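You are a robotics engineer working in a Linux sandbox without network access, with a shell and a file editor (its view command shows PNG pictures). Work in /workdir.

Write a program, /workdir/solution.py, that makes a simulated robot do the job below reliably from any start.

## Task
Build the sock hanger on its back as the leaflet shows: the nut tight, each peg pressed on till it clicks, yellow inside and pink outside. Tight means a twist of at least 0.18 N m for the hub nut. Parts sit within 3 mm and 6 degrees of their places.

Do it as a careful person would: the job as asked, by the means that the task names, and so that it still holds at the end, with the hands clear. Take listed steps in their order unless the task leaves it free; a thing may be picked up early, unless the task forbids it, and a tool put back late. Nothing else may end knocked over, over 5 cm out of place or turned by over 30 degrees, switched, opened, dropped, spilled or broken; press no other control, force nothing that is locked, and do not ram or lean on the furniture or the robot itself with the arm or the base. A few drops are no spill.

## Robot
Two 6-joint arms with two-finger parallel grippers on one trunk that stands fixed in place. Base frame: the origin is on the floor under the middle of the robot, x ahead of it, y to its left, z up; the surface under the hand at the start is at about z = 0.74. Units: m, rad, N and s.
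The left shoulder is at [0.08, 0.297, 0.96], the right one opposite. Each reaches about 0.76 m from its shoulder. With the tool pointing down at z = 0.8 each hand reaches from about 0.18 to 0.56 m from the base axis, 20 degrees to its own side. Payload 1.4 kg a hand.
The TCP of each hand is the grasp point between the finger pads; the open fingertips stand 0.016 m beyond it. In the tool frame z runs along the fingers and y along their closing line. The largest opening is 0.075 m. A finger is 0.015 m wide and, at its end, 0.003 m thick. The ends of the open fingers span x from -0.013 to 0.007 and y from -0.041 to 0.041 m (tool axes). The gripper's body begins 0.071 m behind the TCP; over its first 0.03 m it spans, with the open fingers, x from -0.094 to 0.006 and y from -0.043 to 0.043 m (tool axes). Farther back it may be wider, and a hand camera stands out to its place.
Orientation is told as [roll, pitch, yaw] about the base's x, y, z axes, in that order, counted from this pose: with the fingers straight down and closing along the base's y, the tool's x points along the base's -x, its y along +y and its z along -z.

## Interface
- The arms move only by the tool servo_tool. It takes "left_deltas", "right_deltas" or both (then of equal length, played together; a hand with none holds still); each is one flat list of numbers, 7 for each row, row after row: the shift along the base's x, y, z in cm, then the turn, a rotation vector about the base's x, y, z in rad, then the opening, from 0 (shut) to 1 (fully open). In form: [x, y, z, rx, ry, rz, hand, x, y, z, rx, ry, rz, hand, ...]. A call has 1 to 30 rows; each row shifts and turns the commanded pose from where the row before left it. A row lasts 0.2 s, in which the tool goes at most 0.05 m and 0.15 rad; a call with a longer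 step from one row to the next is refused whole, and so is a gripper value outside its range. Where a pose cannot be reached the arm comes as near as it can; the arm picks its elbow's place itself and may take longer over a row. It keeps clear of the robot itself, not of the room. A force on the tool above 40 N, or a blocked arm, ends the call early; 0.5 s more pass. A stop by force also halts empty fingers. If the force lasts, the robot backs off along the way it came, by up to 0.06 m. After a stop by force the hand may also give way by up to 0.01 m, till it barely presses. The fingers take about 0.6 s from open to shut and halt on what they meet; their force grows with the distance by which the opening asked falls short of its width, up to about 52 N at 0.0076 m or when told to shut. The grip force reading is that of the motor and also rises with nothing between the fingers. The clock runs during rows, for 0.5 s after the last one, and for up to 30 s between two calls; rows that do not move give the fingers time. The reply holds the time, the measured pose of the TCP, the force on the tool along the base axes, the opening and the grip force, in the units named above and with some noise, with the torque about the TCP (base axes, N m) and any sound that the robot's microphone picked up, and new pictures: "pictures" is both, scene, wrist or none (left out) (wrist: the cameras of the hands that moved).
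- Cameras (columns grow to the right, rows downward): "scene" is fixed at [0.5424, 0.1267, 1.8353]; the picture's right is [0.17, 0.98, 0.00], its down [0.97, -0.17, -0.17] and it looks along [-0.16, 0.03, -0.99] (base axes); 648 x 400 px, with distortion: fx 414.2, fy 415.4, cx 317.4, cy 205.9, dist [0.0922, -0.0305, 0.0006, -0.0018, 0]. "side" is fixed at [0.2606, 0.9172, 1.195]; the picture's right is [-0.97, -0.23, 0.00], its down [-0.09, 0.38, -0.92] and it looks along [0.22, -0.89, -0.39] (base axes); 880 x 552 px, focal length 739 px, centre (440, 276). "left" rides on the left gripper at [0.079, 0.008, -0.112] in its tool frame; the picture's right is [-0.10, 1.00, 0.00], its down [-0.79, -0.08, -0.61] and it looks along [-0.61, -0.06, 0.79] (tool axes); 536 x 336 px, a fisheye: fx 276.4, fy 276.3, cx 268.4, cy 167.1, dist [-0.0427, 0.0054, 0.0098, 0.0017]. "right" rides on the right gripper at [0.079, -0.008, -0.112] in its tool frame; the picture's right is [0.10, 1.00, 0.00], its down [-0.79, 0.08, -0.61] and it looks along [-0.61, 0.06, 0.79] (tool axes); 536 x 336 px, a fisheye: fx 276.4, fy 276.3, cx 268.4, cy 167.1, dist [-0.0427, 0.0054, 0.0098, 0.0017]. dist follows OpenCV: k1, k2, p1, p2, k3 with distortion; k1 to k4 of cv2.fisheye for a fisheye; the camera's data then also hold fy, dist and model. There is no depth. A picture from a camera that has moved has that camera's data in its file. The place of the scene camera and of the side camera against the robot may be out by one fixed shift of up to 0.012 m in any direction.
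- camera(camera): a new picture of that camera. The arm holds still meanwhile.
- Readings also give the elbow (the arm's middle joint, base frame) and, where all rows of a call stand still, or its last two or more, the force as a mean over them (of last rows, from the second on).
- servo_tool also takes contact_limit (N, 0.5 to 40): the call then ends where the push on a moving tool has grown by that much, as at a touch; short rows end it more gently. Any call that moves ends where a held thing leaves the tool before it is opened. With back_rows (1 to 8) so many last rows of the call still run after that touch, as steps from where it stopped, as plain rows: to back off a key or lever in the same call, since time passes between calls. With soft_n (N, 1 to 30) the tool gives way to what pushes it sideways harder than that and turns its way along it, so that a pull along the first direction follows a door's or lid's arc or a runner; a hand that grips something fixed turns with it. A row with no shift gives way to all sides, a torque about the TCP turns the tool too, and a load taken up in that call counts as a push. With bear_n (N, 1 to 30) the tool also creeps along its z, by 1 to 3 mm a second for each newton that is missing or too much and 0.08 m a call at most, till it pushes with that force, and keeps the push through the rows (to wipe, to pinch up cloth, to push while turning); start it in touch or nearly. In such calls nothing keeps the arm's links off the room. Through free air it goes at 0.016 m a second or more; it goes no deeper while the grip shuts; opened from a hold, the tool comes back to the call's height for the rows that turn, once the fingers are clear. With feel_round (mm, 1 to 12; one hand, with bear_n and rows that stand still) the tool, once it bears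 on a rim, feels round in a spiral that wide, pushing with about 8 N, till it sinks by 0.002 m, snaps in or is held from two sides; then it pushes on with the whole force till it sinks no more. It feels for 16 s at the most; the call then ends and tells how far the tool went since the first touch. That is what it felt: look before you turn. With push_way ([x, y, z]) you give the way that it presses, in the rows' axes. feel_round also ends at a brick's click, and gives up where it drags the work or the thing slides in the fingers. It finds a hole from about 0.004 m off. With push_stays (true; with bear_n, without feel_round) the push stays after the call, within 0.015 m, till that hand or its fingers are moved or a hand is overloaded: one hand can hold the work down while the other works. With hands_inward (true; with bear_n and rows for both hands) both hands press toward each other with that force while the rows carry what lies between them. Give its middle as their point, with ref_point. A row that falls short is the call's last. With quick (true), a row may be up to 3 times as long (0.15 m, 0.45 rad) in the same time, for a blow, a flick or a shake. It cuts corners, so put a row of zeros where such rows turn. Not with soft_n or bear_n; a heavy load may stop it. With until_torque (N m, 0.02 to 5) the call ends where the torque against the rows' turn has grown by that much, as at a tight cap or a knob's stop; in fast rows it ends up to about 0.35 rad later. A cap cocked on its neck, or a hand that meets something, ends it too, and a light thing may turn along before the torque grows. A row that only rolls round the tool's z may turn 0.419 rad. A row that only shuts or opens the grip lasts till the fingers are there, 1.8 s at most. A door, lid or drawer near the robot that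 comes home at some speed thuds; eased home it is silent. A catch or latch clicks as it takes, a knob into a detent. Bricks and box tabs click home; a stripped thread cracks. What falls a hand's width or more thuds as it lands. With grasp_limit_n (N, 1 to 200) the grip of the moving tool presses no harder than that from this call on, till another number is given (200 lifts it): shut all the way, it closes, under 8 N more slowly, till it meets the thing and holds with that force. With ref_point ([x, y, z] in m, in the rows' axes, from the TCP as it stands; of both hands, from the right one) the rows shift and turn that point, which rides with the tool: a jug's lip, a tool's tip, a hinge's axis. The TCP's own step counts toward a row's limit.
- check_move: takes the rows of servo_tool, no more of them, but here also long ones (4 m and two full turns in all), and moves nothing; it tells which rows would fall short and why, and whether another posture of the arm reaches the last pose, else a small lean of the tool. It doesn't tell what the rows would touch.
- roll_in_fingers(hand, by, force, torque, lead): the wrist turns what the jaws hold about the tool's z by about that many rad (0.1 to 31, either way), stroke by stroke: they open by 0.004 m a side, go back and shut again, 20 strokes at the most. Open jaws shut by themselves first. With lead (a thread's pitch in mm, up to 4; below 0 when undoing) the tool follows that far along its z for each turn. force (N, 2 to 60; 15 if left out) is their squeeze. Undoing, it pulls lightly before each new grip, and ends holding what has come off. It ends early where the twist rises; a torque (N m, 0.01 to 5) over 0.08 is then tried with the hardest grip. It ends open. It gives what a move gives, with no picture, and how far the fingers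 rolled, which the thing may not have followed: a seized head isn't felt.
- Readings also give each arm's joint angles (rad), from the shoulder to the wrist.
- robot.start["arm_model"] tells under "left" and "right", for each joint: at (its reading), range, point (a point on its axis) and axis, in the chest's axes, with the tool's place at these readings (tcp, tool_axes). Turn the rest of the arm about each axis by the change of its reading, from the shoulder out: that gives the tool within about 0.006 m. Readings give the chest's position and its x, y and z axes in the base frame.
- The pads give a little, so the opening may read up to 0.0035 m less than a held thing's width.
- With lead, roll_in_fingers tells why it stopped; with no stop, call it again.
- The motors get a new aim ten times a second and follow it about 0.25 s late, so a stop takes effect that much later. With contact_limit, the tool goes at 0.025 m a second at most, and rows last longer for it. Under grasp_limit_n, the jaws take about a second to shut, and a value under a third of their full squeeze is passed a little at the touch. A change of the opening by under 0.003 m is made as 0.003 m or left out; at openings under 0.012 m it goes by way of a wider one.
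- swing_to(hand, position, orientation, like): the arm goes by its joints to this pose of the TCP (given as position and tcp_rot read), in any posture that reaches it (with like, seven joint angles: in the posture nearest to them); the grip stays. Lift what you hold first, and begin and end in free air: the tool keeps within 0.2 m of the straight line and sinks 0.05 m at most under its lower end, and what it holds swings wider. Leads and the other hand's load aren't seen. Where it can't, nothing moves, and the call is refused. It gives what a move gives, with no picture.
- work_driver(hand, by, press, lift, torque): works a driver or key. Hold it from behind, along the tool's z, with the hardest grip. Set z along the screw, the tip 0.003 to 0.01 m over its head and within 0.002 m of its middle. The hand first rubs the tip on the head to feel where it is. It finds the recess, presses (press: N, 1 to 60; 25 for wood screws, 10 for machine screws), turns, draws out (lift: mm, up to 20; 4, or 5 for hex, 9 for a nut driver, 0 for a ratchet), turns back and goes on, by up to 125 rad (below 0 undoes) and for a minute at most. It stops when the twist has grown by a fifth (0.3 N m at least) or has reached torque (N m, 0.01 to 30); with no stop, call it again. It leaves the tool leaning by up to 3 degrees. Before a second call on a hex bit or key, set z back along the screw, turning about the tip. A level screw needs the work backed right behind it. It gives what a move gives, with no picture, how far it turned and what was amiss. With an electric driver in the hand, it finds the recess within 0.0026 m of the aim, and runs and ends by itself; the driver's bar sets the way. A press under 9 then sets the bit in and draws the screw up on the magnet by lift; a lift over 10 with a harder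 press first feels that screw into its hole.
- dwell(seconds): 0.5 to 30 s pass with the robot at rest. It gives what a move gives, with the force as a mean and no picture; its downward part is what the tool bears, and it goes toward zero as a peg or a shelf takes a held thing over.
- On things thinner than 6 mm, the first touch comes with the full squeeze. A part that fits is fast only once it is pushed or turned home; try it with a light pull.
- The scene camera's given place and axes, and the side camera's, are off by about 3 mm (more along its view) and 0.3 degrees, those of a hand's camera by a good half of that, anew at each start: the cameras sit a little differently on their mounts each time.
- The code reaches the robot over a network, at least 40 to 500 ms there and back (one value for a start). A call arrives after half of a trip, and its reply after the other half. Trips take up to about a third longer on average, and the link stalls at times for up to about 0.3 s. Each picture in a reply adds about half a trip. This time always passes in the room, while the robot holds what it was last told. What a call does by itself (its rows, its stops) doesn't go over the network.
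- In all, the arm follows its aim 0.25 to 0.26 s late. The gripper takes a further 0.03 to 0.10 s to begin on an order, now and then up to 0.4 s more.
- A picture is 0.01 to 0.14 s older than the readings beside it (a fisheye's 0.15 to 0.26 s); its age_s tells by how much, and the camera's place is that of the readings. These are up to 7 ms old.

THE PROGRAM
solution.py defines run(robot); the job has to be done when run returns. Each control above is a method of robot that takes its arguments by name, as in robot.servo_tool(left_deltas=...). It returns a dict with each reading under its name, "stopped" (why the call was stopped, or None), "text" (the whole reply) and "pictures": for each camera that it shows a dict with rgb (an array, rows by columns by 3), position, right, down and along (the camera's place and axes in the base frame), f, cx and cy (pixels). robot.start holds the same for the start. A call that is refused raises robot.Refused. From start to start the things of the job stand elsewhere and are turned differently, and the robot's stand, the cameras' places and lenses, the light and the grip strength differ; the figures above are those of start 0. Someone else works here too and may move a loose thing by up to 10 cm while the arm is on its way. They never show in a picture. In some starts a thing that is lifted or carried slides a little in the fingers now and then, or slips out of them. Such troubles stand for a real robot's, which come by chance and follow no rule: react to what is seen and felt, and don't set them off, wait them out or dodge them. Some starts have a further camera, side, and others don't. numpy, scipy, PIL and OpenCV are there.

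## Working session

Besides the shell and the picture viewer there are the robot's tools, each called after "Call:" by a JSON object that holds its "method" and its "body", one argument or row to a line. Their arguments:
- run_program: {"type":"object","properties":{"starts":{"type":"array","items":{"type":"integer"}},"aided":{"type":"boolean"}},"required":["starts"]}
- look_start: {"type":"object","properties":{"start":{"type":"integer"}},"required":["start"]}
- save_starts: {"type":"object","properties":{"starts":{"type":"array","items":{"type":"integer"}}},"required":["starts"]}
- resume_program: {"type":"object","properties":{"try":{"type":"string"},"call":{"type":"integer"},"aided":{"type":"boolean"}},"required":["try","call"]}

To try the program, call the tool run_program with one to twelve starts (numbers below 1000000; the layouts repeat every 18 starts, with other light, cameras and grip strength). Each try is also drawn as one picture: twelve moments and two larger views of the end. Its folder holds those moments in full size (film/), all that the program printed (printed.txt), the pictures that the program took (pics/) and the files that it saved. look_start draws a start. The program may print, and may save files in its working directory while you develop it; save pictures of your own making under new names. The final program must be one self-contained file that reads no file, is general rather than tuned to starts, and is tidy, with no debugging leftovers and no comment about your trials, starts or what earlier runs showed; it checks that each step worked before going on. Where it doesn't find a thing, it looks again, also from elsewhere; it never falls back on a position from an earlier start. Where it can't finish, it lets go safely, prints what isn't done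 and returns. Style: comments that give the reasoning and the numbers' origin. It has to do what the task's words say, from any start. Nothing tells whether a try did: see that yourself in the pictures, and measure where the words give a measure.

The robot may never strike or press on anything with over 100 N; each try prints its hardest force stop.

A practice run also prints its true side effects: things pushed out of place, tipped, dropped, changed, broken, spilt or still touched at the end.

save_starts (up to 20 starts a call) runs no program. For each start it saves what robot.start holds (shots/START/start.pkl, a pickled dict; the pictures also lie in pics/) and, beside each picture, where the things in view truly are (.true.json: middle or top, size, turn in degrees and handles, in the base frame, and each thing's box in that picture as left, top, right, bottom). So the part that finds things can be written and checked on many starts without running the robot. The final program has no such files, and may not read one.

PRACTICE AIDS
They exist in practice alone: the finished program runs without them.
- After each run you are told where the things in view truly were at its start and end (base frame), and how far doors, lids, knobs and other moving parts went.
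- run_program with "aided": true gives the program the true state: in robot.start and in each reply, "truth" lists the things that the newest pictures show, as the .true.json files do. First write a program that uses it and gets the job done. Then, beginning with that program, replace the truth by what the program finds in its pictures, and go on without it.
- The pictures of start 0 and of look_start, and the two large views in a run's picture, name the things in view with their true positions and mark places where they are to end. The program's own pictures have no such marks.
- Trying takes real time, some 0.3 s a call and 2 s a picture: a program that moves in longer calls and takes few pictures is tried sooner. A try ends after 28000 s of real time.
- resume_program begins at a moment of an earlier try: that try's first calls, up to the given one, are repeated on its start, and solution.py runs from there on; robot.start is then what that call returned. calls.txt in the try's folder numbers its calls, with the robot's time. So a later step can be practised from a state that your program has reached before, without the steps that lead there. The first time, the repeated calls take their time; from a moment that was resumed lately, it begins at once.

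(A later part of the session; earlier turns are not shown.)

```bash
cd /workdir; cat src/e_world.py
```

```text
# ------------------------------------------------------------------- finding and following parts

KIT = {('hub', 'teal'): 1, ('arm', 'white'): 4, ('hook', 'teal'): 1, ('disc', 'white'): 1,
       ('nut', 'red'): 1, ('peg', 'yellow'): 4, ('peg', 'pink'): 4}

# The ways in which a part can lie, the right way up first, each with the headings that look
# different. A peg tapers by 5 degrees, which is how it lies on a narrow side.
ALL_ROUND = np.arange(0, 360, 10) * DEG
UPRIGHT, OVER = np.eye(4), turn(X, np.pi)
RESTS = dict(
    hub=[(UPRIGHT, ALL_ROUND)],
    arm=[(turn(X, a * DEG), ALL_ROUND) for a in (0, 90, -90)],
    hook=[(UPRIGHT, ALL_ROUND), (OVER, ALL_ROUND)],
    disc=[(UPRIGHT, [0]), (OVER, [0])],
    nut=[(UPRIGHT, [0]), (OVER, [0]), (turn(X, 90 * DEG), ALL_ROUND[::2])],
    peg=[(UPRIGHT, ALL_ROUND[:18:2]), (turn(Y, 95 * DEG), ALL_ROUND),
         (turn(Y, 90 * DEG) @ turn(Z, 90 * DEG), ALL_ROUND)])

# What the gripper hides from its own camera, with a margin for the camera's seat.
FINGERS = {side: Solid(finger_pieces(side, 0, 1.5), spacing=50) for side in (1, -1)}
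PALM = Solid([block(-94, 10, 66, -100, -60)], spacing=50)
# A held peg's top is in the gripper's shade, whose edge is easily taken for the peg's.
SHADE = Solid([block(-8.3, 8.3, 6.4, 42, 68)], spacing=50)


def top_points(kind, count=40):
    """Some points on a part that show from above even in the finished hanger."""
    skin = SOLIDS[kind].skin(3)
    radius = np.linalg.norm(skin[:, :2], axis=1)
    hidden = SOLIDS[kind].holds(skin + 1.5 * MM * Z) | ~SOLIDS[kind].holds(skin - MM * Z)
    skin = skin[~hidden & (radius > dict(hub=38, arm=20, hook=20, disc=15).get(kind, -1) * MM)]
    return skin[np.random.default_rng(0).permutation(len(skin))[:count]]


TOPS = {kind: top_points(kind, 4 if kind in ('peg', 'nut') else 40) for kind, _ in KIT}


def tilt(T):
    return np.arccos(np.clip(T[..., 2, 2], -1, 1))


def distance_to(mask):
    return cv2.distanceTransform(np.uint8(~mask), cv2.DIST_L2, 5)


def difference(solid, A, B):
    """How far the solid's shape at one pose stands off that at the other."""
    a, b = carry(A, solid.corners), carry(B, solid.points)
    return np.linalg.norm(a[:, None] - b, axis=2).min(1).max()


class World:
    """The mat, the parts and the hands, kept up to date from the pictures."""
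    MAT_ERROR = spread(2, 0.4)  # the cloth's edge is soft
    FARTHEST = 0.42             # from farther away a 6 mm hole is less than 4 pixels wide

    def __init__(self, robot):
        self.robot, self.state = robot, Filter()
        self.hands = [Hand(robot, name, self.state) for name in ('left', 'right')]
        self.mat = Part(self.state, 'mat', 'blue')
        # One spare of each sort, so that a false sighting in the first survey doesn't keep a real
        # part from being entered. The hub can't be mistaken.
        self.parts = [Part(self.state, *sort) for sort, count in KIT.items()
                      for _ in range(count + (sort[0] != 'hub'))]
        self.hub, self.last_seen, self.surveyed = self.parts[0], {}, False
        self.bare = np.zeros(GRID.shape[:2], bool)  # where a picture has shown table or mat

    def known(self):
        return [part for part in self.parts if part.T is not None]

    def hanger(self):
        """The hub and all that is on it."""
        return [part for part in self.known()
                if part is self.hub or isinstance(part.carrier, Part)]

    def jolt(self, shift, angle):
        """The hanger may have slid and turned on the mat, and its arms swung in their slots."""
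        self.hub.loosen(spread([shift, shift, 0], [0, 0, angle]))
        for part in self.hanger():
            if part.kind in ('arm', 'hook'):
                part.loosen(spread(0, [0, 0, min(angle, 2.5)]), part.T[:3, 3])

    def missing(self):
        """The sorts of which too few are known."""
        known = [part.sort for part in self.known()]
        return [sort for sort, count in KIT.items() if known.count(sort) < count]

    def forget(self, part):
        """It isn't where it was thought to be."""
        self.last_seen[part.sort] = part.middle()
        part.T = part.carrier = part.seat = None

    def drop(self, part):
        """It has left the fingers. A hanger is too large to get far; a single part may roll."""
        if part is self.hub and len(self.hanger()) > 1:
            part.give_to(None)
            self.lay(part, 6, 6)
        else:
            self.forget(part)

    def off_mat(self, points):
        """How far the points lie outside the mat's edge; below zero on it."""
        return (np.abs(carry(inverse(self.mat.T), points)[..., :2]) - MAT_HALF).max(-1)

    def ground(self, points):
        return np.where(self.off_mat(points) < 0, MAT_TOP, TABLE_TOP)

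    def set_down(self, solid, T):
        """The pose moved up or down till it stands on the mat or the table."""
        corners = carry(T, solid.corners)
        return raised(T, (self.ground(corners) - corners[..., 2]).max(-1))

    def may_lean(self, part, T):
        """Whether it reaches onto the mat with its middle too far out to be sure to lie flat."""
        return (self.off_mat(carry(T, part.solid.corners)).min() < 4 * MM
                and self.off_mat(carry(T, part.solid.middle)) > -8 * MM)

    def doubt(self, part, T, shift, angle):
        """Covariance of a part at rest."""
        if self.may_lean(part, T):
            lean = min(12, 0.35 / part.solid.radius)  # the 7 mm step tips small parts most
            return spread([shift, shift, 3], [lean, lean, angle])
        if part.kind == 'peg' and tilt(T) < 0.5:  # it has some play on its holder pin
            return spread([shift, shift, 0.1], [0.5, 0.5, 2 * angle])
        return spread([shift, shift, 0.1], [0.1, 0.1, angle])

    def lay(self, part, shift, angle):
        """Enters a loose part as having come to rest about where it is."""
        T = part.T
        if not self.may_lean(part, T):
            rest = max((rest for rest, _ in RESTS[part.kind]), key=lambda rest: T[2, :3] @ rest[2, :3])
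            level = rot(rotvec((T @ inverse(rest))[:3, :3]) * Z)
            T = pose(part.middle(), level) @ rest @ pose(-part.solid.middle)
        part.put(self.set_down(part.solid, T), self.doubt(part, T, shift, angle))

    def find_mat(self, view):
        """Takes the largest blue patch for the mat."""
        _, labels, stats, _ = cv2.connectedComponentsWithStats(
            np.uint8(view.colours['blue'] > 0.5))
        if len(stats) < 2:
            return False
        pixels = np.argwhere(labels == 1 + stats[1:, cv2.CC_STAT_AREA].argmax())[:, ::-1]
        centre, size, angle = cv2.minAreaRect(np.float32(view.at_height(pixels, MAT_TOP)[:, :2]))
        missing = np.abs(2 * MAT_HALF - np.sort(size)) / 2 / MM  # part of it may be out of view
        if missing.max() > 100:
            return False
        angle = wrap(2 * (angle + 90 * (size[0] > size[1])) * DEG) / 2
        self.mat.put(pose([*centre, MAT_TOP]) @ turn(Z, angle),
                     spread([*(missing + 4), 0], [0, 0, 0.5]))
        return True

    def note_bare_ground(self, view):
        pixels = view.project(GRID)
        bare = view.shows(pixels) & (look_up(view.colours['ground'], pixels) > 0.7)
        # The leaflet's drawings have specks of the same colours.
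        self.bare |= cv2.morphologyEx(np.uint8(bare), cv2.MORPH_OPEN, np.ones((9, 9))) > 0

    def on_table(self):
        """The cells with some bare ground near them."""
        return cv2.blur(np.float32(self.bare), (31, 31)) > 0.6

    def see(self, view, hand):
        """Takes in a picture from a hand's camera. Returns each known part's fit to it."""
        view.T = hand.camera(view)
        self._align(view, hand)
        self._regain(view, hand)
        fits = self._follow(view, hand)
        self._discover(view, hand, fits)
        self.note_bare_ground(view)
        return fits

    @staticmethod
    def _gripper(hand):
        return [(solid, hand.T @ pose([0, side * hand.width / 2, 0]))
                for side, solid in FINGERS.items()] + [(PALM, hand.T)]

    def blockers(self, view, hand, T, part):
        """The solids that may hide some of a part at that pose."""
        found = self._gripper(hand)
        if part.kind == 'peg' and part.carrier is hand:
            found.append((SHADE, T))
        sight = carry(T, part.solid.middle) - view.T[:3, 3]
        for other in self.known():
            aside = np.linalg.norm(np.cross(other.middle() - view.T[:3, 3], unit(sight)))
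            if other is not part and aside < other.solid.radius + part.solid.radius:
                found.append((other.solid, other.where()))
        return found

    def _relative(self, view, hand, part):
        at = part.middle()
        return part.jacobian(at) - hand.jacobian(at, view)

    def _model_error(self, view, part):
        """No single picture is believed more closely than to half a pixel."""
        if part is self.mat:
            return self.MAT_ERROR
        sight, axes = part.middle() - view.T[:3, 3], twist_axes(part.where()[:3, :3])
        blur = 0.5 * np.linalg.norm(sight) / view.f[0]
        error = axes @ np.diag(np.r_[blur, blur, blur, blur / part.solid.levers] ** 2) @ axes.T
        if part.holder():  # off the ground only its size tells how far away it is
            error[:3, :3] += np.outer(sight, sight) * (blur / part.solid.levers.min()) ** 2
        return error

    def _fit(self, view, hand, part):
        T, covariance = part.where(), self.state.covariance(self._relative(view, hand, part))
        return Fit(view, part.solid, part.colour, T, covariance + self._model_error(view, part),
                   self.blockers(view, hand, T, part))

    def _learn(self, view, hand, part, fit):
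        error = self._model_error(view, part) * max(1, 0.7 / max(fit.support, 0.1)) ** 4
        # Neighbouring edge points err alike, so only about every sixth tells something new.
        soften = np.linalg.inv(6 * np.eye(6) + fit.information @ error)
        self.state.correct(self._relative(view, hand, part),
                           soften @ fit.information, soften @ fit.pull)
        view.T = hand.camera(view)

    def _align(self, view, hand):
        """First sets the camera right on the mat's outline, which can't be mistaken."""
        before = self.state.P
        for _ in range(2):  # the second time from close by, where the model is linear
            self.state.P = before
            fit = self._fit(view, hand, self.mat)
            if fit.support > 0.3:
                self._learn(view, hand, self.mat, fit)

    def _regain(self, view, hand):
        """Finds the hanger by its colours if it has slid or turned too far for the edge fits."""
        parts, hub = self.hanger(), self.hub
        if len(parts) < 2 or hub.carrier or view.distance(hub.middle()) > self.FARTHEST:
            return
        points = [carry(inverse(hub.T) @ part.where(), TOPS[part.kind]) for part in parts]
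        hidden = np.zeros(view.size[::-1], np.uint8)
        for solid, T in self._gripper(hand) + [(part.solid, part.where()) for part in self.known()
                                               if part.carrier is hand]:
            view.silhouette(solid, T, hidden)
        shown = view.shows(view.pixels) & (hidden == 0)
        # White that has no ground near it is the leaflet.
        near_ground = distance_to(view.colours['ground'] > 0.5) < 0.02 * view.f[0] / view.distance(hub.middle())
        maps = {colour: cv2.GaussianBlur(
            shown * (near_ground * view.colours[colour] - view.colours['ground']), (0, 0), 2)
            for colour in {part.colour for part in parts}}

        def scores(T):
            return sum(look_up(maps[part.colour], view.project(carry(T, own))).sum(-1)
                       for part, own in zip(parts, points))

        in_view = look_up(np.float32(shown), view.project(carry(hub.T, np.vstack(points))))
        if in_view.mean() < 0.35 or scores(hub.T) > 0.5 * in_view.sum():
            return
        best = hub.T
        for trials in scattered(5, 800, 3) * np.reshape([25, 25, 10, 4, 1.5], (5, 1, 1)):  # mm, degrees
            T = best @ pose(trials * [MM, MM, 0]) @ turn(Z, trials[:, 2] * DEG)
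            best = T[scores(T).argmax()]
        if scores(best) > scores(hub.T) + 0.2 * in_view.sum():
            before = hub.T, self.state.P.copy()
            hub.T = best
            self.lay(hub, 0, 0)
            self.jolt(2.5, 2.5)
            fits = [fit for fit in (self._fit(view, hand, part) for part in parts) if fit.seen > 0.4]
            if sum(fit.good for fit in fits) <= len(fits) / 2:  # the edges have to bear it out
                hub.T, self.state.P = before

    def _follow(self, view, hand):
        """Fits the known parts, the best seen first."""
        fits = {}

        def merit(part):
            shown = view.shows(view.project(carry(part.where(), TOPS[part.kind]))).mean()
            return shown ** 3 * min(part.solid.radius, 0.04) / view.distance(part.middle()) ** 2

        for part in sorted(self.known(), key=merit, reverse=True):
            distance = view.distance(part.middle())
            if distance > self.FARTHEST:
                continue
            fit = self._fit(view, hand, part)
            if part.carrier is hand:
                fit = self._allow_for_slide(view, hand, part, fit)
            loose = part.carrier is None and not any(other.carrier is part for other in self.parts)
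            if loose and fit.seen > 0.7:
                # Look-alike poses are weighed anew when the view is better or the fit is poor.
                if fit.seen / distance > 1.1 * part.clearest or not fit.good:
                    fit = self._review(view, hand, part, fit)
            fits[part] = fit
            if fit.good:
                self._learn(view, hand, part, fit)
            elif fit.seen > 0.6 and fit.support < 0.25 and loose:
                self.forget(part)
        return fits

    def _allow_for_slide(self, view, hand, part, fit):
        """Takes a held part to have slid between the pads if that fits the picture better."""
        before = self.state.P.copy()
        down = np.r_[hand.T[2, :3] * [1, 0, 1], 0, 0, 0] * 4 * MM  # its weight draws it this way
        part.loosen(spread([1.5, 0.1, 1.5], [0.2, 6, 0.2]) + np.outer(down, down), np.zeros(3))
        slid = self._fit(view, hand, part)
        if slid.score > max(fit.score, 0) * 1.1 + 6:
            return slid
        self.state.P = before
        return fit

    def _review(self, view, hand, part, fit):
        blob = (view.silhouette(part.solid, fit.T) > 0) & (view.colours[part.colour] > 0.5)
        found = blob.sum() > 30 and self._identify(
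            view, hand, [part], blob, self._explained(view, hand, part))
        if found and found[1].score > fit.score + 3:
            if difference(part.solid, found[1].T, fit.T) > 2.5 * MM:
                return self._adopt(view, hand, *found)
        if fit.good:
            part.clearest = fit.seen / view.distance(part.middle())
        return fit

    def _explained(self, view, hand, but=None):
        """The pixels that show the gripper, a known part or nothing."""
        mask = np.zeros(view.size[::-1], np.uint8)
        for solid, T in self._gripper(hand):
            view.silhouette(solid, T, mask)
        for part in self.known():
            if part is not but:
                view.silhouette(part.solid, part.where(), mask)
        return (distance_to(mask > 0) < 2.5) | ~view.shows(view.pixels)

    def _discover(self, view, hand, fits):
        """Looks for the parts that are not known, blob by blob, the largest first."""
        def wanted():
            return {part.sort: part for part in self.parts[::-1] if part.T is None
                    and (part.sort in self.missing() or not self.surveyed)}.values()

        if not wanted():
            return
        distance = view.distance(view.at_height(view.pixels, MAT_TOP))
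        near = (distance < self.FARTHEST) & (view.T[2, 3] - MAT_TOP > 0.5 * distance)
        scale = distance / view.f[0]
        while missing := wanted():
            hidden = self._explained(view, hand)
            # No part is wider than 9 cm; what covers more is the leaflet, the basket or the floor.
            bulky = distance_to((view.colours['ground'] > 0.5) | hidden) * scale > 0.055
            usable = near & ~hidden & (distance_to(bulky) * scale > 0.055)
            blobs = [(colour, blob) for colour in sorted({part.colour for part in missing})
                     for blob in view.blobs(colour, usable) if (scale[blob] ** 2).sum() > 120e-6]
            for colour, blob in sorted(blobs, key=lambda entry: -entry[1].sum()):
                parts = [part for part in missing if part.colour == colour]
                found = self._identify(view, hand, parts, blob, hidden)
                if found:
                    fits[found[0]] = self._adopt(view, hand, *found)
                    self._learn(view, hand, found[0], fits[found[0]])
                    break
                near &= ~blob
            else:
                return

    def _shapes(self, part, spot):
        """The ways in which the part may lie there, about its middle."""
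        shapes = [turn(Z, headings) @ rest for rest, headings in RESTS[part.kind]]
        if part.kind == 'nut' and abs(self.off_mat(spot)) < 0.02:  # it may lean on the mat's edge
            inside = carry(inverse(self.mat.T), spot)[:2]
            k = np.argmax(np.abs(inside) - MAT_HALF)
            edge = np.cross(Z, self.mat.T[:3, k] * np.sign(inside[k]))
            shapes.append(turn(edge, np.array([20, 40]) * DEG))
        return np.vstack(shapes) @ pose(-part.solid.middle)

    def _guesses(self, view, part, blob, hidden):
        """Poses of a part on a blob of its colour, each with how well the outlines agree."""
        solid, centre = part.solid, np.argwhere(blob).mean(0)[::-1]
        spot = view.at_height(centre, MAT_TOP + 8 * MM)
        reach = int(1.3 * solid.radius / view.distance(spot) * view.f[0]) + 6
        x, y, w, h = cv2.boundingRect(np.uint8(blob))
        evidence = np.pad((2 * view.colours[part.colour] - 1) * ~hidden, reach)
        evidence = evidence[y:y + h + 2 * reach, x:x + w + 2 * reach]
        for shape in self._shapes(part, spot):
            z = carry(self.set_down(solid, pose(spot) @ shape), solid.middle)[2]
            inside = view.silhouette(solid, pose(view.at_height(centre, z)) @ shape,
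                                     np.zeros((2 * reach + 1,) * 2, np.uint8), centre - reach)
            around = cv2.dilate(inside, np.ones((9, 9))) - cv2.dilate(inside, np.ones((3, 3)))
            template = np.float32(inside / inside.sum() - around / max(1, around.sum())) / 2
            _, best, _, shift = cv2.minMaxLoc(cv2.matchTemplate(evidence, template, cv2.TM_CCORR))
            T = pose(view.at_height(np.add(shift, (x, y)), z)) @ shape
            yield best, part, self.set_down(solid, T)

    def _identify(self, view, hand, parts, blob, hidden):
        """Which of these parts the blob is, and how it lies: (part, fit) or None."""
        guesses = [guess for part in parts for guess in self._guesses(view, part, blob, hidden)]
        least = max(0.4, max(guess[0] for guess in guesses) - 0.12)
        found = []
        for score, part, T in guesses:
            if score > least:
                doubt = self.doubt(part, T, 3, 5) + spread(1, 0.4)
                if part.kind == 'arm':  # the template says little about where it is lengthwise
                    doubt[:3, :3] += np.outer(T[:3, 0], T[:3, 0]) * 0.012 ** 2
                fit = Fit(view, part.solid, part.colour, T, doubt, self.blockers(view, hand, T, part))
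                if fit.support > 0.47 and fit.seen > 0.7:
                    # A part has mat or table round it; the basket's rim and the leaflet don't.
                    around = fit.edges.across(np.array([6.]), fit.edges.outline)
                    ground, unseen = (look_up(np.float32(image), around) > 0.4
                                      for image in (view.colours['ground'], hidden))
                    taken = hidden[view.silhouette(part.solid, fit.T) > 0].mean()
                    if ground.mean() > 0.55 and (ground | unseen).mean() > 0.72 and taken < 0.4:
                        found.append((part, fit))
        return max(found, key=lambda entry: entry[1].score, default=None)

    def _adopt(self, view, hand, part, fit):
        part.T = fit.T
        self.lay(part, 4, 5)
        part.clearest = fit.seen / view.distance(part.middle())
        return self._fit(view, hand, part)
```

```bash
cd /workdir; cat src/a_geometry.py src/b_models.py
```

```text
"""Builds the sock hanger: hub, four arms, hook, clamp disc, nut, four yellow and four pink pegs.

The arms read their own pose some degrees wrong, so nothing is done blind. Solid models of the
parts are fitted to the edges in the hand cameras' pictures, and one Kalman filter holds the
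parts' poses together with each arm's errors. A planner with the arms' kinematics and a height
map of the table picks hand, grip and path. Each step is looked at before the next one begins.

Lengths are in m and angles in rad; only the parts' models are written in mm.
"""
from collections import defaultdict

import cv2
import numpy as np
from scipy.linalg import block_diag
from scipy.optimize import linear_sum_assignment
from scipy.spatial import cKDTree
from scipy.spatial.transform import Rotation

MM = 1e-3
DEG = np.pi / 180
X, Y, Z = np.eye(3)
DOWN = np.diag([-1., 1., -1.])  # the tool's axes where it reads roll = pitch = yaw = 0


# ---------------------------------------------------------------------------------- geometry
# A pose is a 4 x 4 matrix; most helpers also take stacks of them. A twist is a small motion
# (shift, rotation vector) of a body, told at a given point.

def unit(v):
    return v / (np.linalg.norm(v, axis=-1, keepdims=True) + 1e-12)


def ramp(x, zero, one):
    return np.clip((x - zero) / (one - zero), 0, 1)


def wrap(angle):
    return (angle + np.pi) % (2 * np.pi) - np.pi


def rot(vector):
    vector = np.asarray(vector, float)
    matrices = Rotation.from_rotvec(vector.reshape(-1, 3)).as_matrix()
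    return matrices.reshape(*vector.shape[:-1], 3, 3)


def rotvec(R):
    return Rotation.from_matrix(R.reshape(-1, 3, 3)).as_rotvec().reshape(R.shape[:-1])


def pose(p=(0, 0, 0), R=np.eye(3)):
    p = np.asarray(p, float)
    T = np.zeros(np.broadcast_shapes(p.shape[:-1], R.shape[:-2]) + (4, 4))
    T[..., :3, :3], T[..., :3, 3], T[..., 3, 3] = R, p, 1
    return T


def turn(axis, angle):
    return pose(R=rot(np.multiply.outer(angle, axis)))


def inverse(T):
    R = np.swapaxes(T[..., :3, :3], -1, -2)
    return pose(-(R @ T[..., :3, 3:])[..., 0], R)


def carry(T, points):
    """One point, or a row of points, taken along by each pose."""
    if np.ndim(points) == 1:
        return T[..., :3, :3] @ points + T[..., :3, 3]
    return points @ np.swapaxes(T[..., :3, :3], -1, -2) + T[..., None, :3, 3]


def raised(T, height):
    return pose(np.multiply.outer(height, Z)) @ T


def heading(T):
    return np.arctan2(T[..., 1, 0], T[..., 0, 0])


def twisted(T, twist, at):
    R = rot(twist[3:])
    return pose(at + twist[:3] - R @ at, R) @ T


def twist_between(A, B, at):
    """The twist, told at a point of A, that takes A to B."""
    move = B @ inverse(A)
    return np.r_[carry(move, at) - at, rotvec(move[:3, :3])]


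def lever(told_at, wanted_at):
    """The matrix that tells a twist at another point."""
    L = np.eye(6)
    L[:3, 3:] = np.cross(wanted_at - told_at, np.eye(3))
    return L


def twist_axes(R):
    """The matrix that takes a twist from the axes R to those that R is told in."""
    return np.kron(np.eye(2), R)


def spread(shift, angle):
    """Covariance of a twist, from standard deviations in mm and degrees (one or three of each)."""
    return np.diag(np.r_[np.ones(3) * shift * MM, np.ones(3) * angle * DEG] ** 2)


class Linkage:
    """One arm's joints: a slewing base, three parallel pitch joints, a side swing and a roll."""
    USED = [0, 1, 3, 4, 5, 6]  # the third of the seven readings is a joint that this arm lacks
    LEAST_BEND = 0.3           # a straighter elbow can hardly move the tool in or out

    def __init__(self, model, chest):
        self.at, self.range, axes, points = (
            np.array(model[key])[self.USED] for key in ('at', 'range', 'axis', 'point'))
        self.axes, self.points = unit(axes), points + chest
        self.base = self.points[0]
        self.tool = pose(np.add(model['tcp'], chest), rot(rotvec(np.array(model['tool_axes']).T)))
        # The pitch joints work in an upright plane, in which a point is: outward + 1j * up.
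        self.out = np.cross(self.axes[1], Z)
        wrist = self.points[5] + self.axes[5] * ((self.points[4] - self.points[5]) @ self.axes[5])
        self.wrist = carry(inverse(self.tool), wrist)
        chain = np.vstack([self.points[1:4], wrist]) - self.base
        chain = chain @ self.out + 1j * chain[:, 2]
        self.shoulder, self.links = chain[0], np.diff(chain)
        # The two arms are mirror images, so some joints count the other way round.
        self.sense = np.sign([self.axes[0] @ Z, 1, 1, 1, self.axes[4] @ self.out,
                              self.axes[5] @ self.tool[:3, 2]])

    def forward(self, q, with_axes=False):
        T, axes, points = np.eye(4), [], []
        for i, (axis, point) in enumerate(zip(self.axes, self.points)):
            axes.append(T[..., :3, :3] @ axis)
            points.append(carry(T, point))
            T = T @ pose(point) @ turn(axis, q[..., i] - self.at[i]) @ pose(-point)
        return (T @ self.tool, axes, points) if with_axes else T @ self.tool

    def solve(self, T, offsets):
        """Joint readings for the poses, or the nearest within range, and the room left in rad."""
        wrist = carry(T, self.wrist) - self.base
        out = unit(wrist * [1, 1, 0])
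        up, up0 = -T[..., :3, 2], -self.tool[:3, 2]
        pitch = np.angle(((up * out).sum(-1) + 1j * up[..., 2]) / (up0 @ self.out + 1j * up0[2]))
        swing = np.arcsin(up0 @ self.axes[1]) - np.arcsin((up * np.cross(Z, out)).sum(-1))
        span = (wrist * out).sum(-1) + 1j * wrist[..., 2] - self.shoulder
        span = span - self.links[2] * np.exp(1j * pitch)
        a, b = np.abs(self.links[:2])
        cosine = (np.abs(span) ** 2 - a * a - b * b) / (2 * a * b)
        straightest = np.cos(self.LEAST_BEND + offsets[2])
        bend = np.arccos(np.clip(cosine, -1, straightest))
        upper = np.angle(span * (a + b * np.exp(1j * bend)) / self.links[0])
        fore = upper - bend - np.angle(self.links[1] / self.links[0])
        # The roll shows in where the side swing's axis points in the tool's frame.
        axis = (self.axes[4] @ self.out + 1j * self.axes[4][2]) * np.exp(1j * pitch)
        axis = np.einsum('...i,...ij', axis.real[..., None] * out + axis.imag[..., None] * Z,
                         T[..., :3, :2]) @ [1, 1j]
        roll = np.angle((self.axes[4] @ self.tool[:3, :2] @ [1, 1j]) / axis)
        slew = np.angle((out @ [1, 1j, 0]) / (self.out @ [1, 1j, 0]))
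        change = np.stack([slew, -upper, upper - fore, fore - pitch, swing, roll], -1)
        q = wrap(self.at + self.sense * change - offsets)
        room = np.minimum(q - self.range[:, 0], self.range[:, 1] - q).min(-1)
        room = np.minimum(room, 2 * (straightest - cosine))
        return np.clip(q, self.range[:, 0] + 0.01, self.range[:, 1] - 0.01), room


# ------------------------------------------------------------------------------------ models

class Solid:
    """Convex pieces (each a pair of outlines, in mm), with points along their outer edges."""

    def __init__(self, pieces, holes=(), spacing=1.5):
        self.pieces = [np.vstack(piece) * MM for piece in pieces]
        self.holes = [(np.array([x, 0, z]) * MM, radius * MM, facing * Z)
                      for x, z, radius, facing in holes]
        self.corners = np.vstack(self.pieces)
        self.middle = (self.corners.min(0) + self.corners.max(0)) / 2
        squares = (self.corners - self.middle) ** 2
        self.radius = np.sqrt(squares.sum(1).max())
        self.levers = np.sqrt((squares.sum(1)[:, None] - squares).max(0))  # about its three axes
        normals, offsets, edges = [], [], []
        for piece in self.pieces:
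            low, high = np.split(piece, 2)
            low1, high1 = np.roll(low, -1, 0), np.roll(high, -1, 0)
            n = unit(1e6 * np.vstack([np.cross(high1 - low, high - low1),
                                      np.cross(low, low1).sum(0), np.cross(high, high1).sum(0)]))
            on = np.vstack([(low + low1 + high + high1) / 4, low.mean(0), high.mean(0)])
            n *= np.sign(((on - piece.mean(0)) * n).sum(1))[:, None]
            normals.append(n)
            offsets.append((n * on).sum(1))
            for i in range(len(low)):
                edges += [(low[i], low1[i], n[i], n[-2]), (high[i], high1[i], n[i], n[-1]),
                          (low[i], high[i], n[i], n[(i - 1) % len(low)])]
        self.first = np.cumsum([0] + [len(n) for n in normals[:-1]])
        self.normals, self.offsets = np.vstack(normals), np.concatenate(offsets)
        self._sample_edges(*map(np.array, zip(*edges)), spacing * MM)

    def _sample_edges(self, a, b, n1, n2, spacing):
        counts = np.maximum(1, np.round(np.linalg.norm(b - a, axis=1) / spacing)).astype(int)
        k = np.repeat(np.arange(len(a)), counts)
        share = np.concatenate([(np.arange(n) + 0.5) / n for n in counts])
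        points, along, n1, n2 = a[k] + (b - a)[k] * share[:, None], unit(b - a)[k], n1[k], n2[k]
        # Where pieces join, an edge is buried, or is a crease between one face and the other piece.
        e, across = 0.2 * MM, unit(n1 - n2)
        covered1 = self.holds(points + e * (across + 0.2 * n1))
        covered2 = self.holds(points + e * (0.2 * n2 - across))
        covered = self.holds(points + e * (n1 + n2))
        crease = covered & (covered1 != covered2)
        n1 = np.where((crease & covered1)[:, None], -n1, n1)
        n2 = np.where((crease & covered2)[:, None], -n2, n2)
        keep = crease | ~(covered1 | covered2 | covered)
        rows = [np.stack([points, along, n1, n2], 1)[keep]]
        convex = [~crease[keep]]
        for centre, radius, facing in self.holes:
            out, normal = ring(1, 0, 14), np.tile(facing, (14, 1))
            rows.append(np.stack([centre + radius * out, np.cross(normal, out), normal,
                                  normal - 0.01 * out], 1))
            convex.append(np.zeros(14, bool))
        self.points, self.along, self.n1, self.n2 = np.swapaxes(np.vstack(rows), 0, 1)
        self.convex = np.concatenate(convex)
        self.sharp = ((self.n1 * self.n2).sum(1) < 0.6) | ~self.convex

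    def holds(self, points):
        beyond = points @ self.normals.T - self.offsets
        return (np.maximum.reduceat(beyond, self.first, 1) < 0).any(1)

    def blocks(self, starts, end):
        """Whether the lines from each start to the end pass through the solid."""
        a = (starts @ self.normals.T - self.offsets).astype(np.float32)
        b = (end @ self.normals.T - self.offsets).astype(np.float32)
        cut = a / (a - b + 1e-12)
        enters = np.maximum.reduceat(np.where(a > 0, np.where(b > 0, 2, cut), 0), self.first, 1)
        leaves = np.minimum.reduceat(np.where(b > 0, cut, 1), self.first, 1)
        return (enters < leaves).any(1)

    def skin(self, spacing):
        """Points all over the surface, about that many mm apart."""
        points = []
        for piece in self.pieces:
            low, high = np.split(piece, 2)
            rings = [np.tile(low.mean(0), (len(low), 1)), low, high,
                     np.tile(high.mean(0), (len(low), 1))]
            for a, b in zip(rings, rings[1:]):
                for outline in np.linspace(a, b, int(np.abs(b - a).max() / spacing / MM * 2) + 2):
                    sides = np.roll(outline, -1, 0) - outline
                    shares = np.linspace(0, 1, int(np.abs(sides).max() / spacing / MM * 2) + 2)
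                    points.append((outline + shares[:, None, None] * sides).reshape(-1, 3))
        points = np.vstack(points)
        points = points[np.argsort(-np.linalg.norm(points - self.middle, axis=1))]
        return points[np.unique(np.round(points / spacing / MM), axis=0, return_index=True)[1]]


def ring(radius, z, n, x=0):
    angles = np.arange(n) * 2 * np.pi / n
    return np.c_[x + radius * np.cos(angles), radius * np.sin(angles), np.full(n, z)]


def cylinder(radius, z0, z1, n, x=0):
    return ring(radius, z0, n, x), ring(radius, z1, n, x)


def oblong(x0, x1, y0, y1, z):
    return np.array([(x0, y0, z), (x1, y0, z), (x1, y1, z), (x0, y1, z)], float)


def block(x0, x1, half_width, z0, z1):
    return tuple(oblong(x0, x1, -half_width, half_width, z) for z in (z0, z1))


def swung(piece, degrees):
    return tuple(carry(turn(Z, degrees * DEG), outline) for outline in piece)


# The parts' sizes were measured in close pictures from the hand cameras. Each model stands on
# z = 0, the way up that the part is built in, with the hole or stud that locates it at x = 0.
PIN_CIRCLE = 27.0            # radius of the hub's five pins
ARM_SLOTS = (45, 135, 225, 315)  # degrees from the hook's slot
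STUDS = dict(yellow=68.2, pink=124.3)  # along an arm, from its hole
BAR_TOP = 16.1
HEAD_TOP = 16.6


def hub_model():
    pieces = [cylinder(43.5, 0, 3.8, 48), cylinder(8, 3.8, 15.3, 24), cylinder(3, 15.3, 38.5, 12)]
    pieces += [swung(cylinder(3, 3.8, 15.2, 12, PIN_CIRCLE), a) for a in (0, *ARM_SLOTS)]
    slots = (0, *ARM_SLOTS, 360)
    for a, b in zip(slots, slots[1:]):  # the rim is straight blocks between the slots
        joints = np.linspace(a + 10.4, b - 10.4, 3 + (b - a) // 90)
        half = (joints[1] - joints[0]) / 2
        pieces += [swung(block(37.6, 42.5, 41 * np.tan(half * DEG), 3.8, 15.6), angle)
                   for angle in joints[:-1] + half]
    return Solid(pieces)


def bar_model(length, extras):
    """An arm or the hook: a bar whose head, with the hole, is cut back to lie over the hub."""
    pieces = [block(-6.8, 19, 6.35, 5.4, HEAD_TOP), block(19, length, 6.35, 0, BAR_TOP)]
    return Solid(pieces + extras, [(0, HEAD_TOP, 3.3, 1), (0, 5.4, 3.3, -1)])


def hook_model():
    tube = ring(5.5, 0, 12)
    cuts = [np.c_[66.2 + (24.9 + tube[:, 0]) * np.cos(a), (24.9 + tube[:, 0]) * np.sin(a),
                  5.6 + tube[:, 1]] for a in np.linspace(-181, 79, 12) * DEG]
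    return bar_model(43.6, list(zip(cuts, cuts[1:])))


def peg_model():
    def slab(*outline):
        return tuple(np.insert(np.array(outline), 1, y, 1) for y in (-5.4, 5.4))

    leg = slab((3.5, 12), (9.3, 12), (7.3, 36), (0.7, 36))
    jaws = slab((7.3, 36), (5.2, 62), (0.6, 67), (-0.6, 67), (-5.2, 62), (-7.3, 36))
    return Solid([cylinder(5.9, 0, 9.4, 16), block(-9.3, 9.3, 5.4, 9.4, 12),
                  leg, swung(leg, 180), jaws])


def finger_pieces(side, opening, margin=0):
    """One finger: (z, back edge's x, thickness) from tip to root; its front edge is at x = 7."""
    cuts = [(16, -7, 3), (-10, -27, 7), (-45, -58, 22), (-66, -94, 23)]
    cuts = [oblong(x - margin, 7 + margin, opening / 2 - margin, opening / 2 + thick + margin, z)
            * [1, side, 1] for z, x, thick in cuts]
    return list(zip(cuts, cuts[1:]))


SOLIDS = dict(
    hub=hub_model(),
    arm=bar_model(135.2, [cylinder(2.4, BAR_TOP, 24, 12, x) for x in STUDS.values()]),
    hook=hook_model(),
    disc=Solid([cylinder(36, 0, 3, 48), cylinder(14.7, 3, 13, 32)],
               [(0, 13, 3.2, 1), (0, 0, 3.2, -1)]),
    nut=Solid([cylinder(8, 0, 2, 24), cylinder(12.8, 2, 14, 32)],
              [(0, 14, 3.2, 1), (0, 0, 3.2, -1)]),
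    peg=peg_model(),
    mat=Solid([block(-137, 137, 407, -0.1, 0)], spacing=6))

MAT_TOP = 0.747    # what the parts stand on; the filter ties both arms' heights to it
TABLE_TOP = 0.740
MAT_HALF = np.array([0.140, 0.410])  # the mat's board; its cloth is 3 mm smaller all round
CLOTH = 2 * MM     # the cloth's pile hides this much of whatever stands on it

CELL = 2 * MM  # of the maps of the table
GRID = np.stack(np.meshgrid(np.arange(0, 0.95, CELL), np.arange(-0.75, 0.75, CELL), TABLE_TOP,
                            indexing='ij'), -1)[:, :, 0]
```

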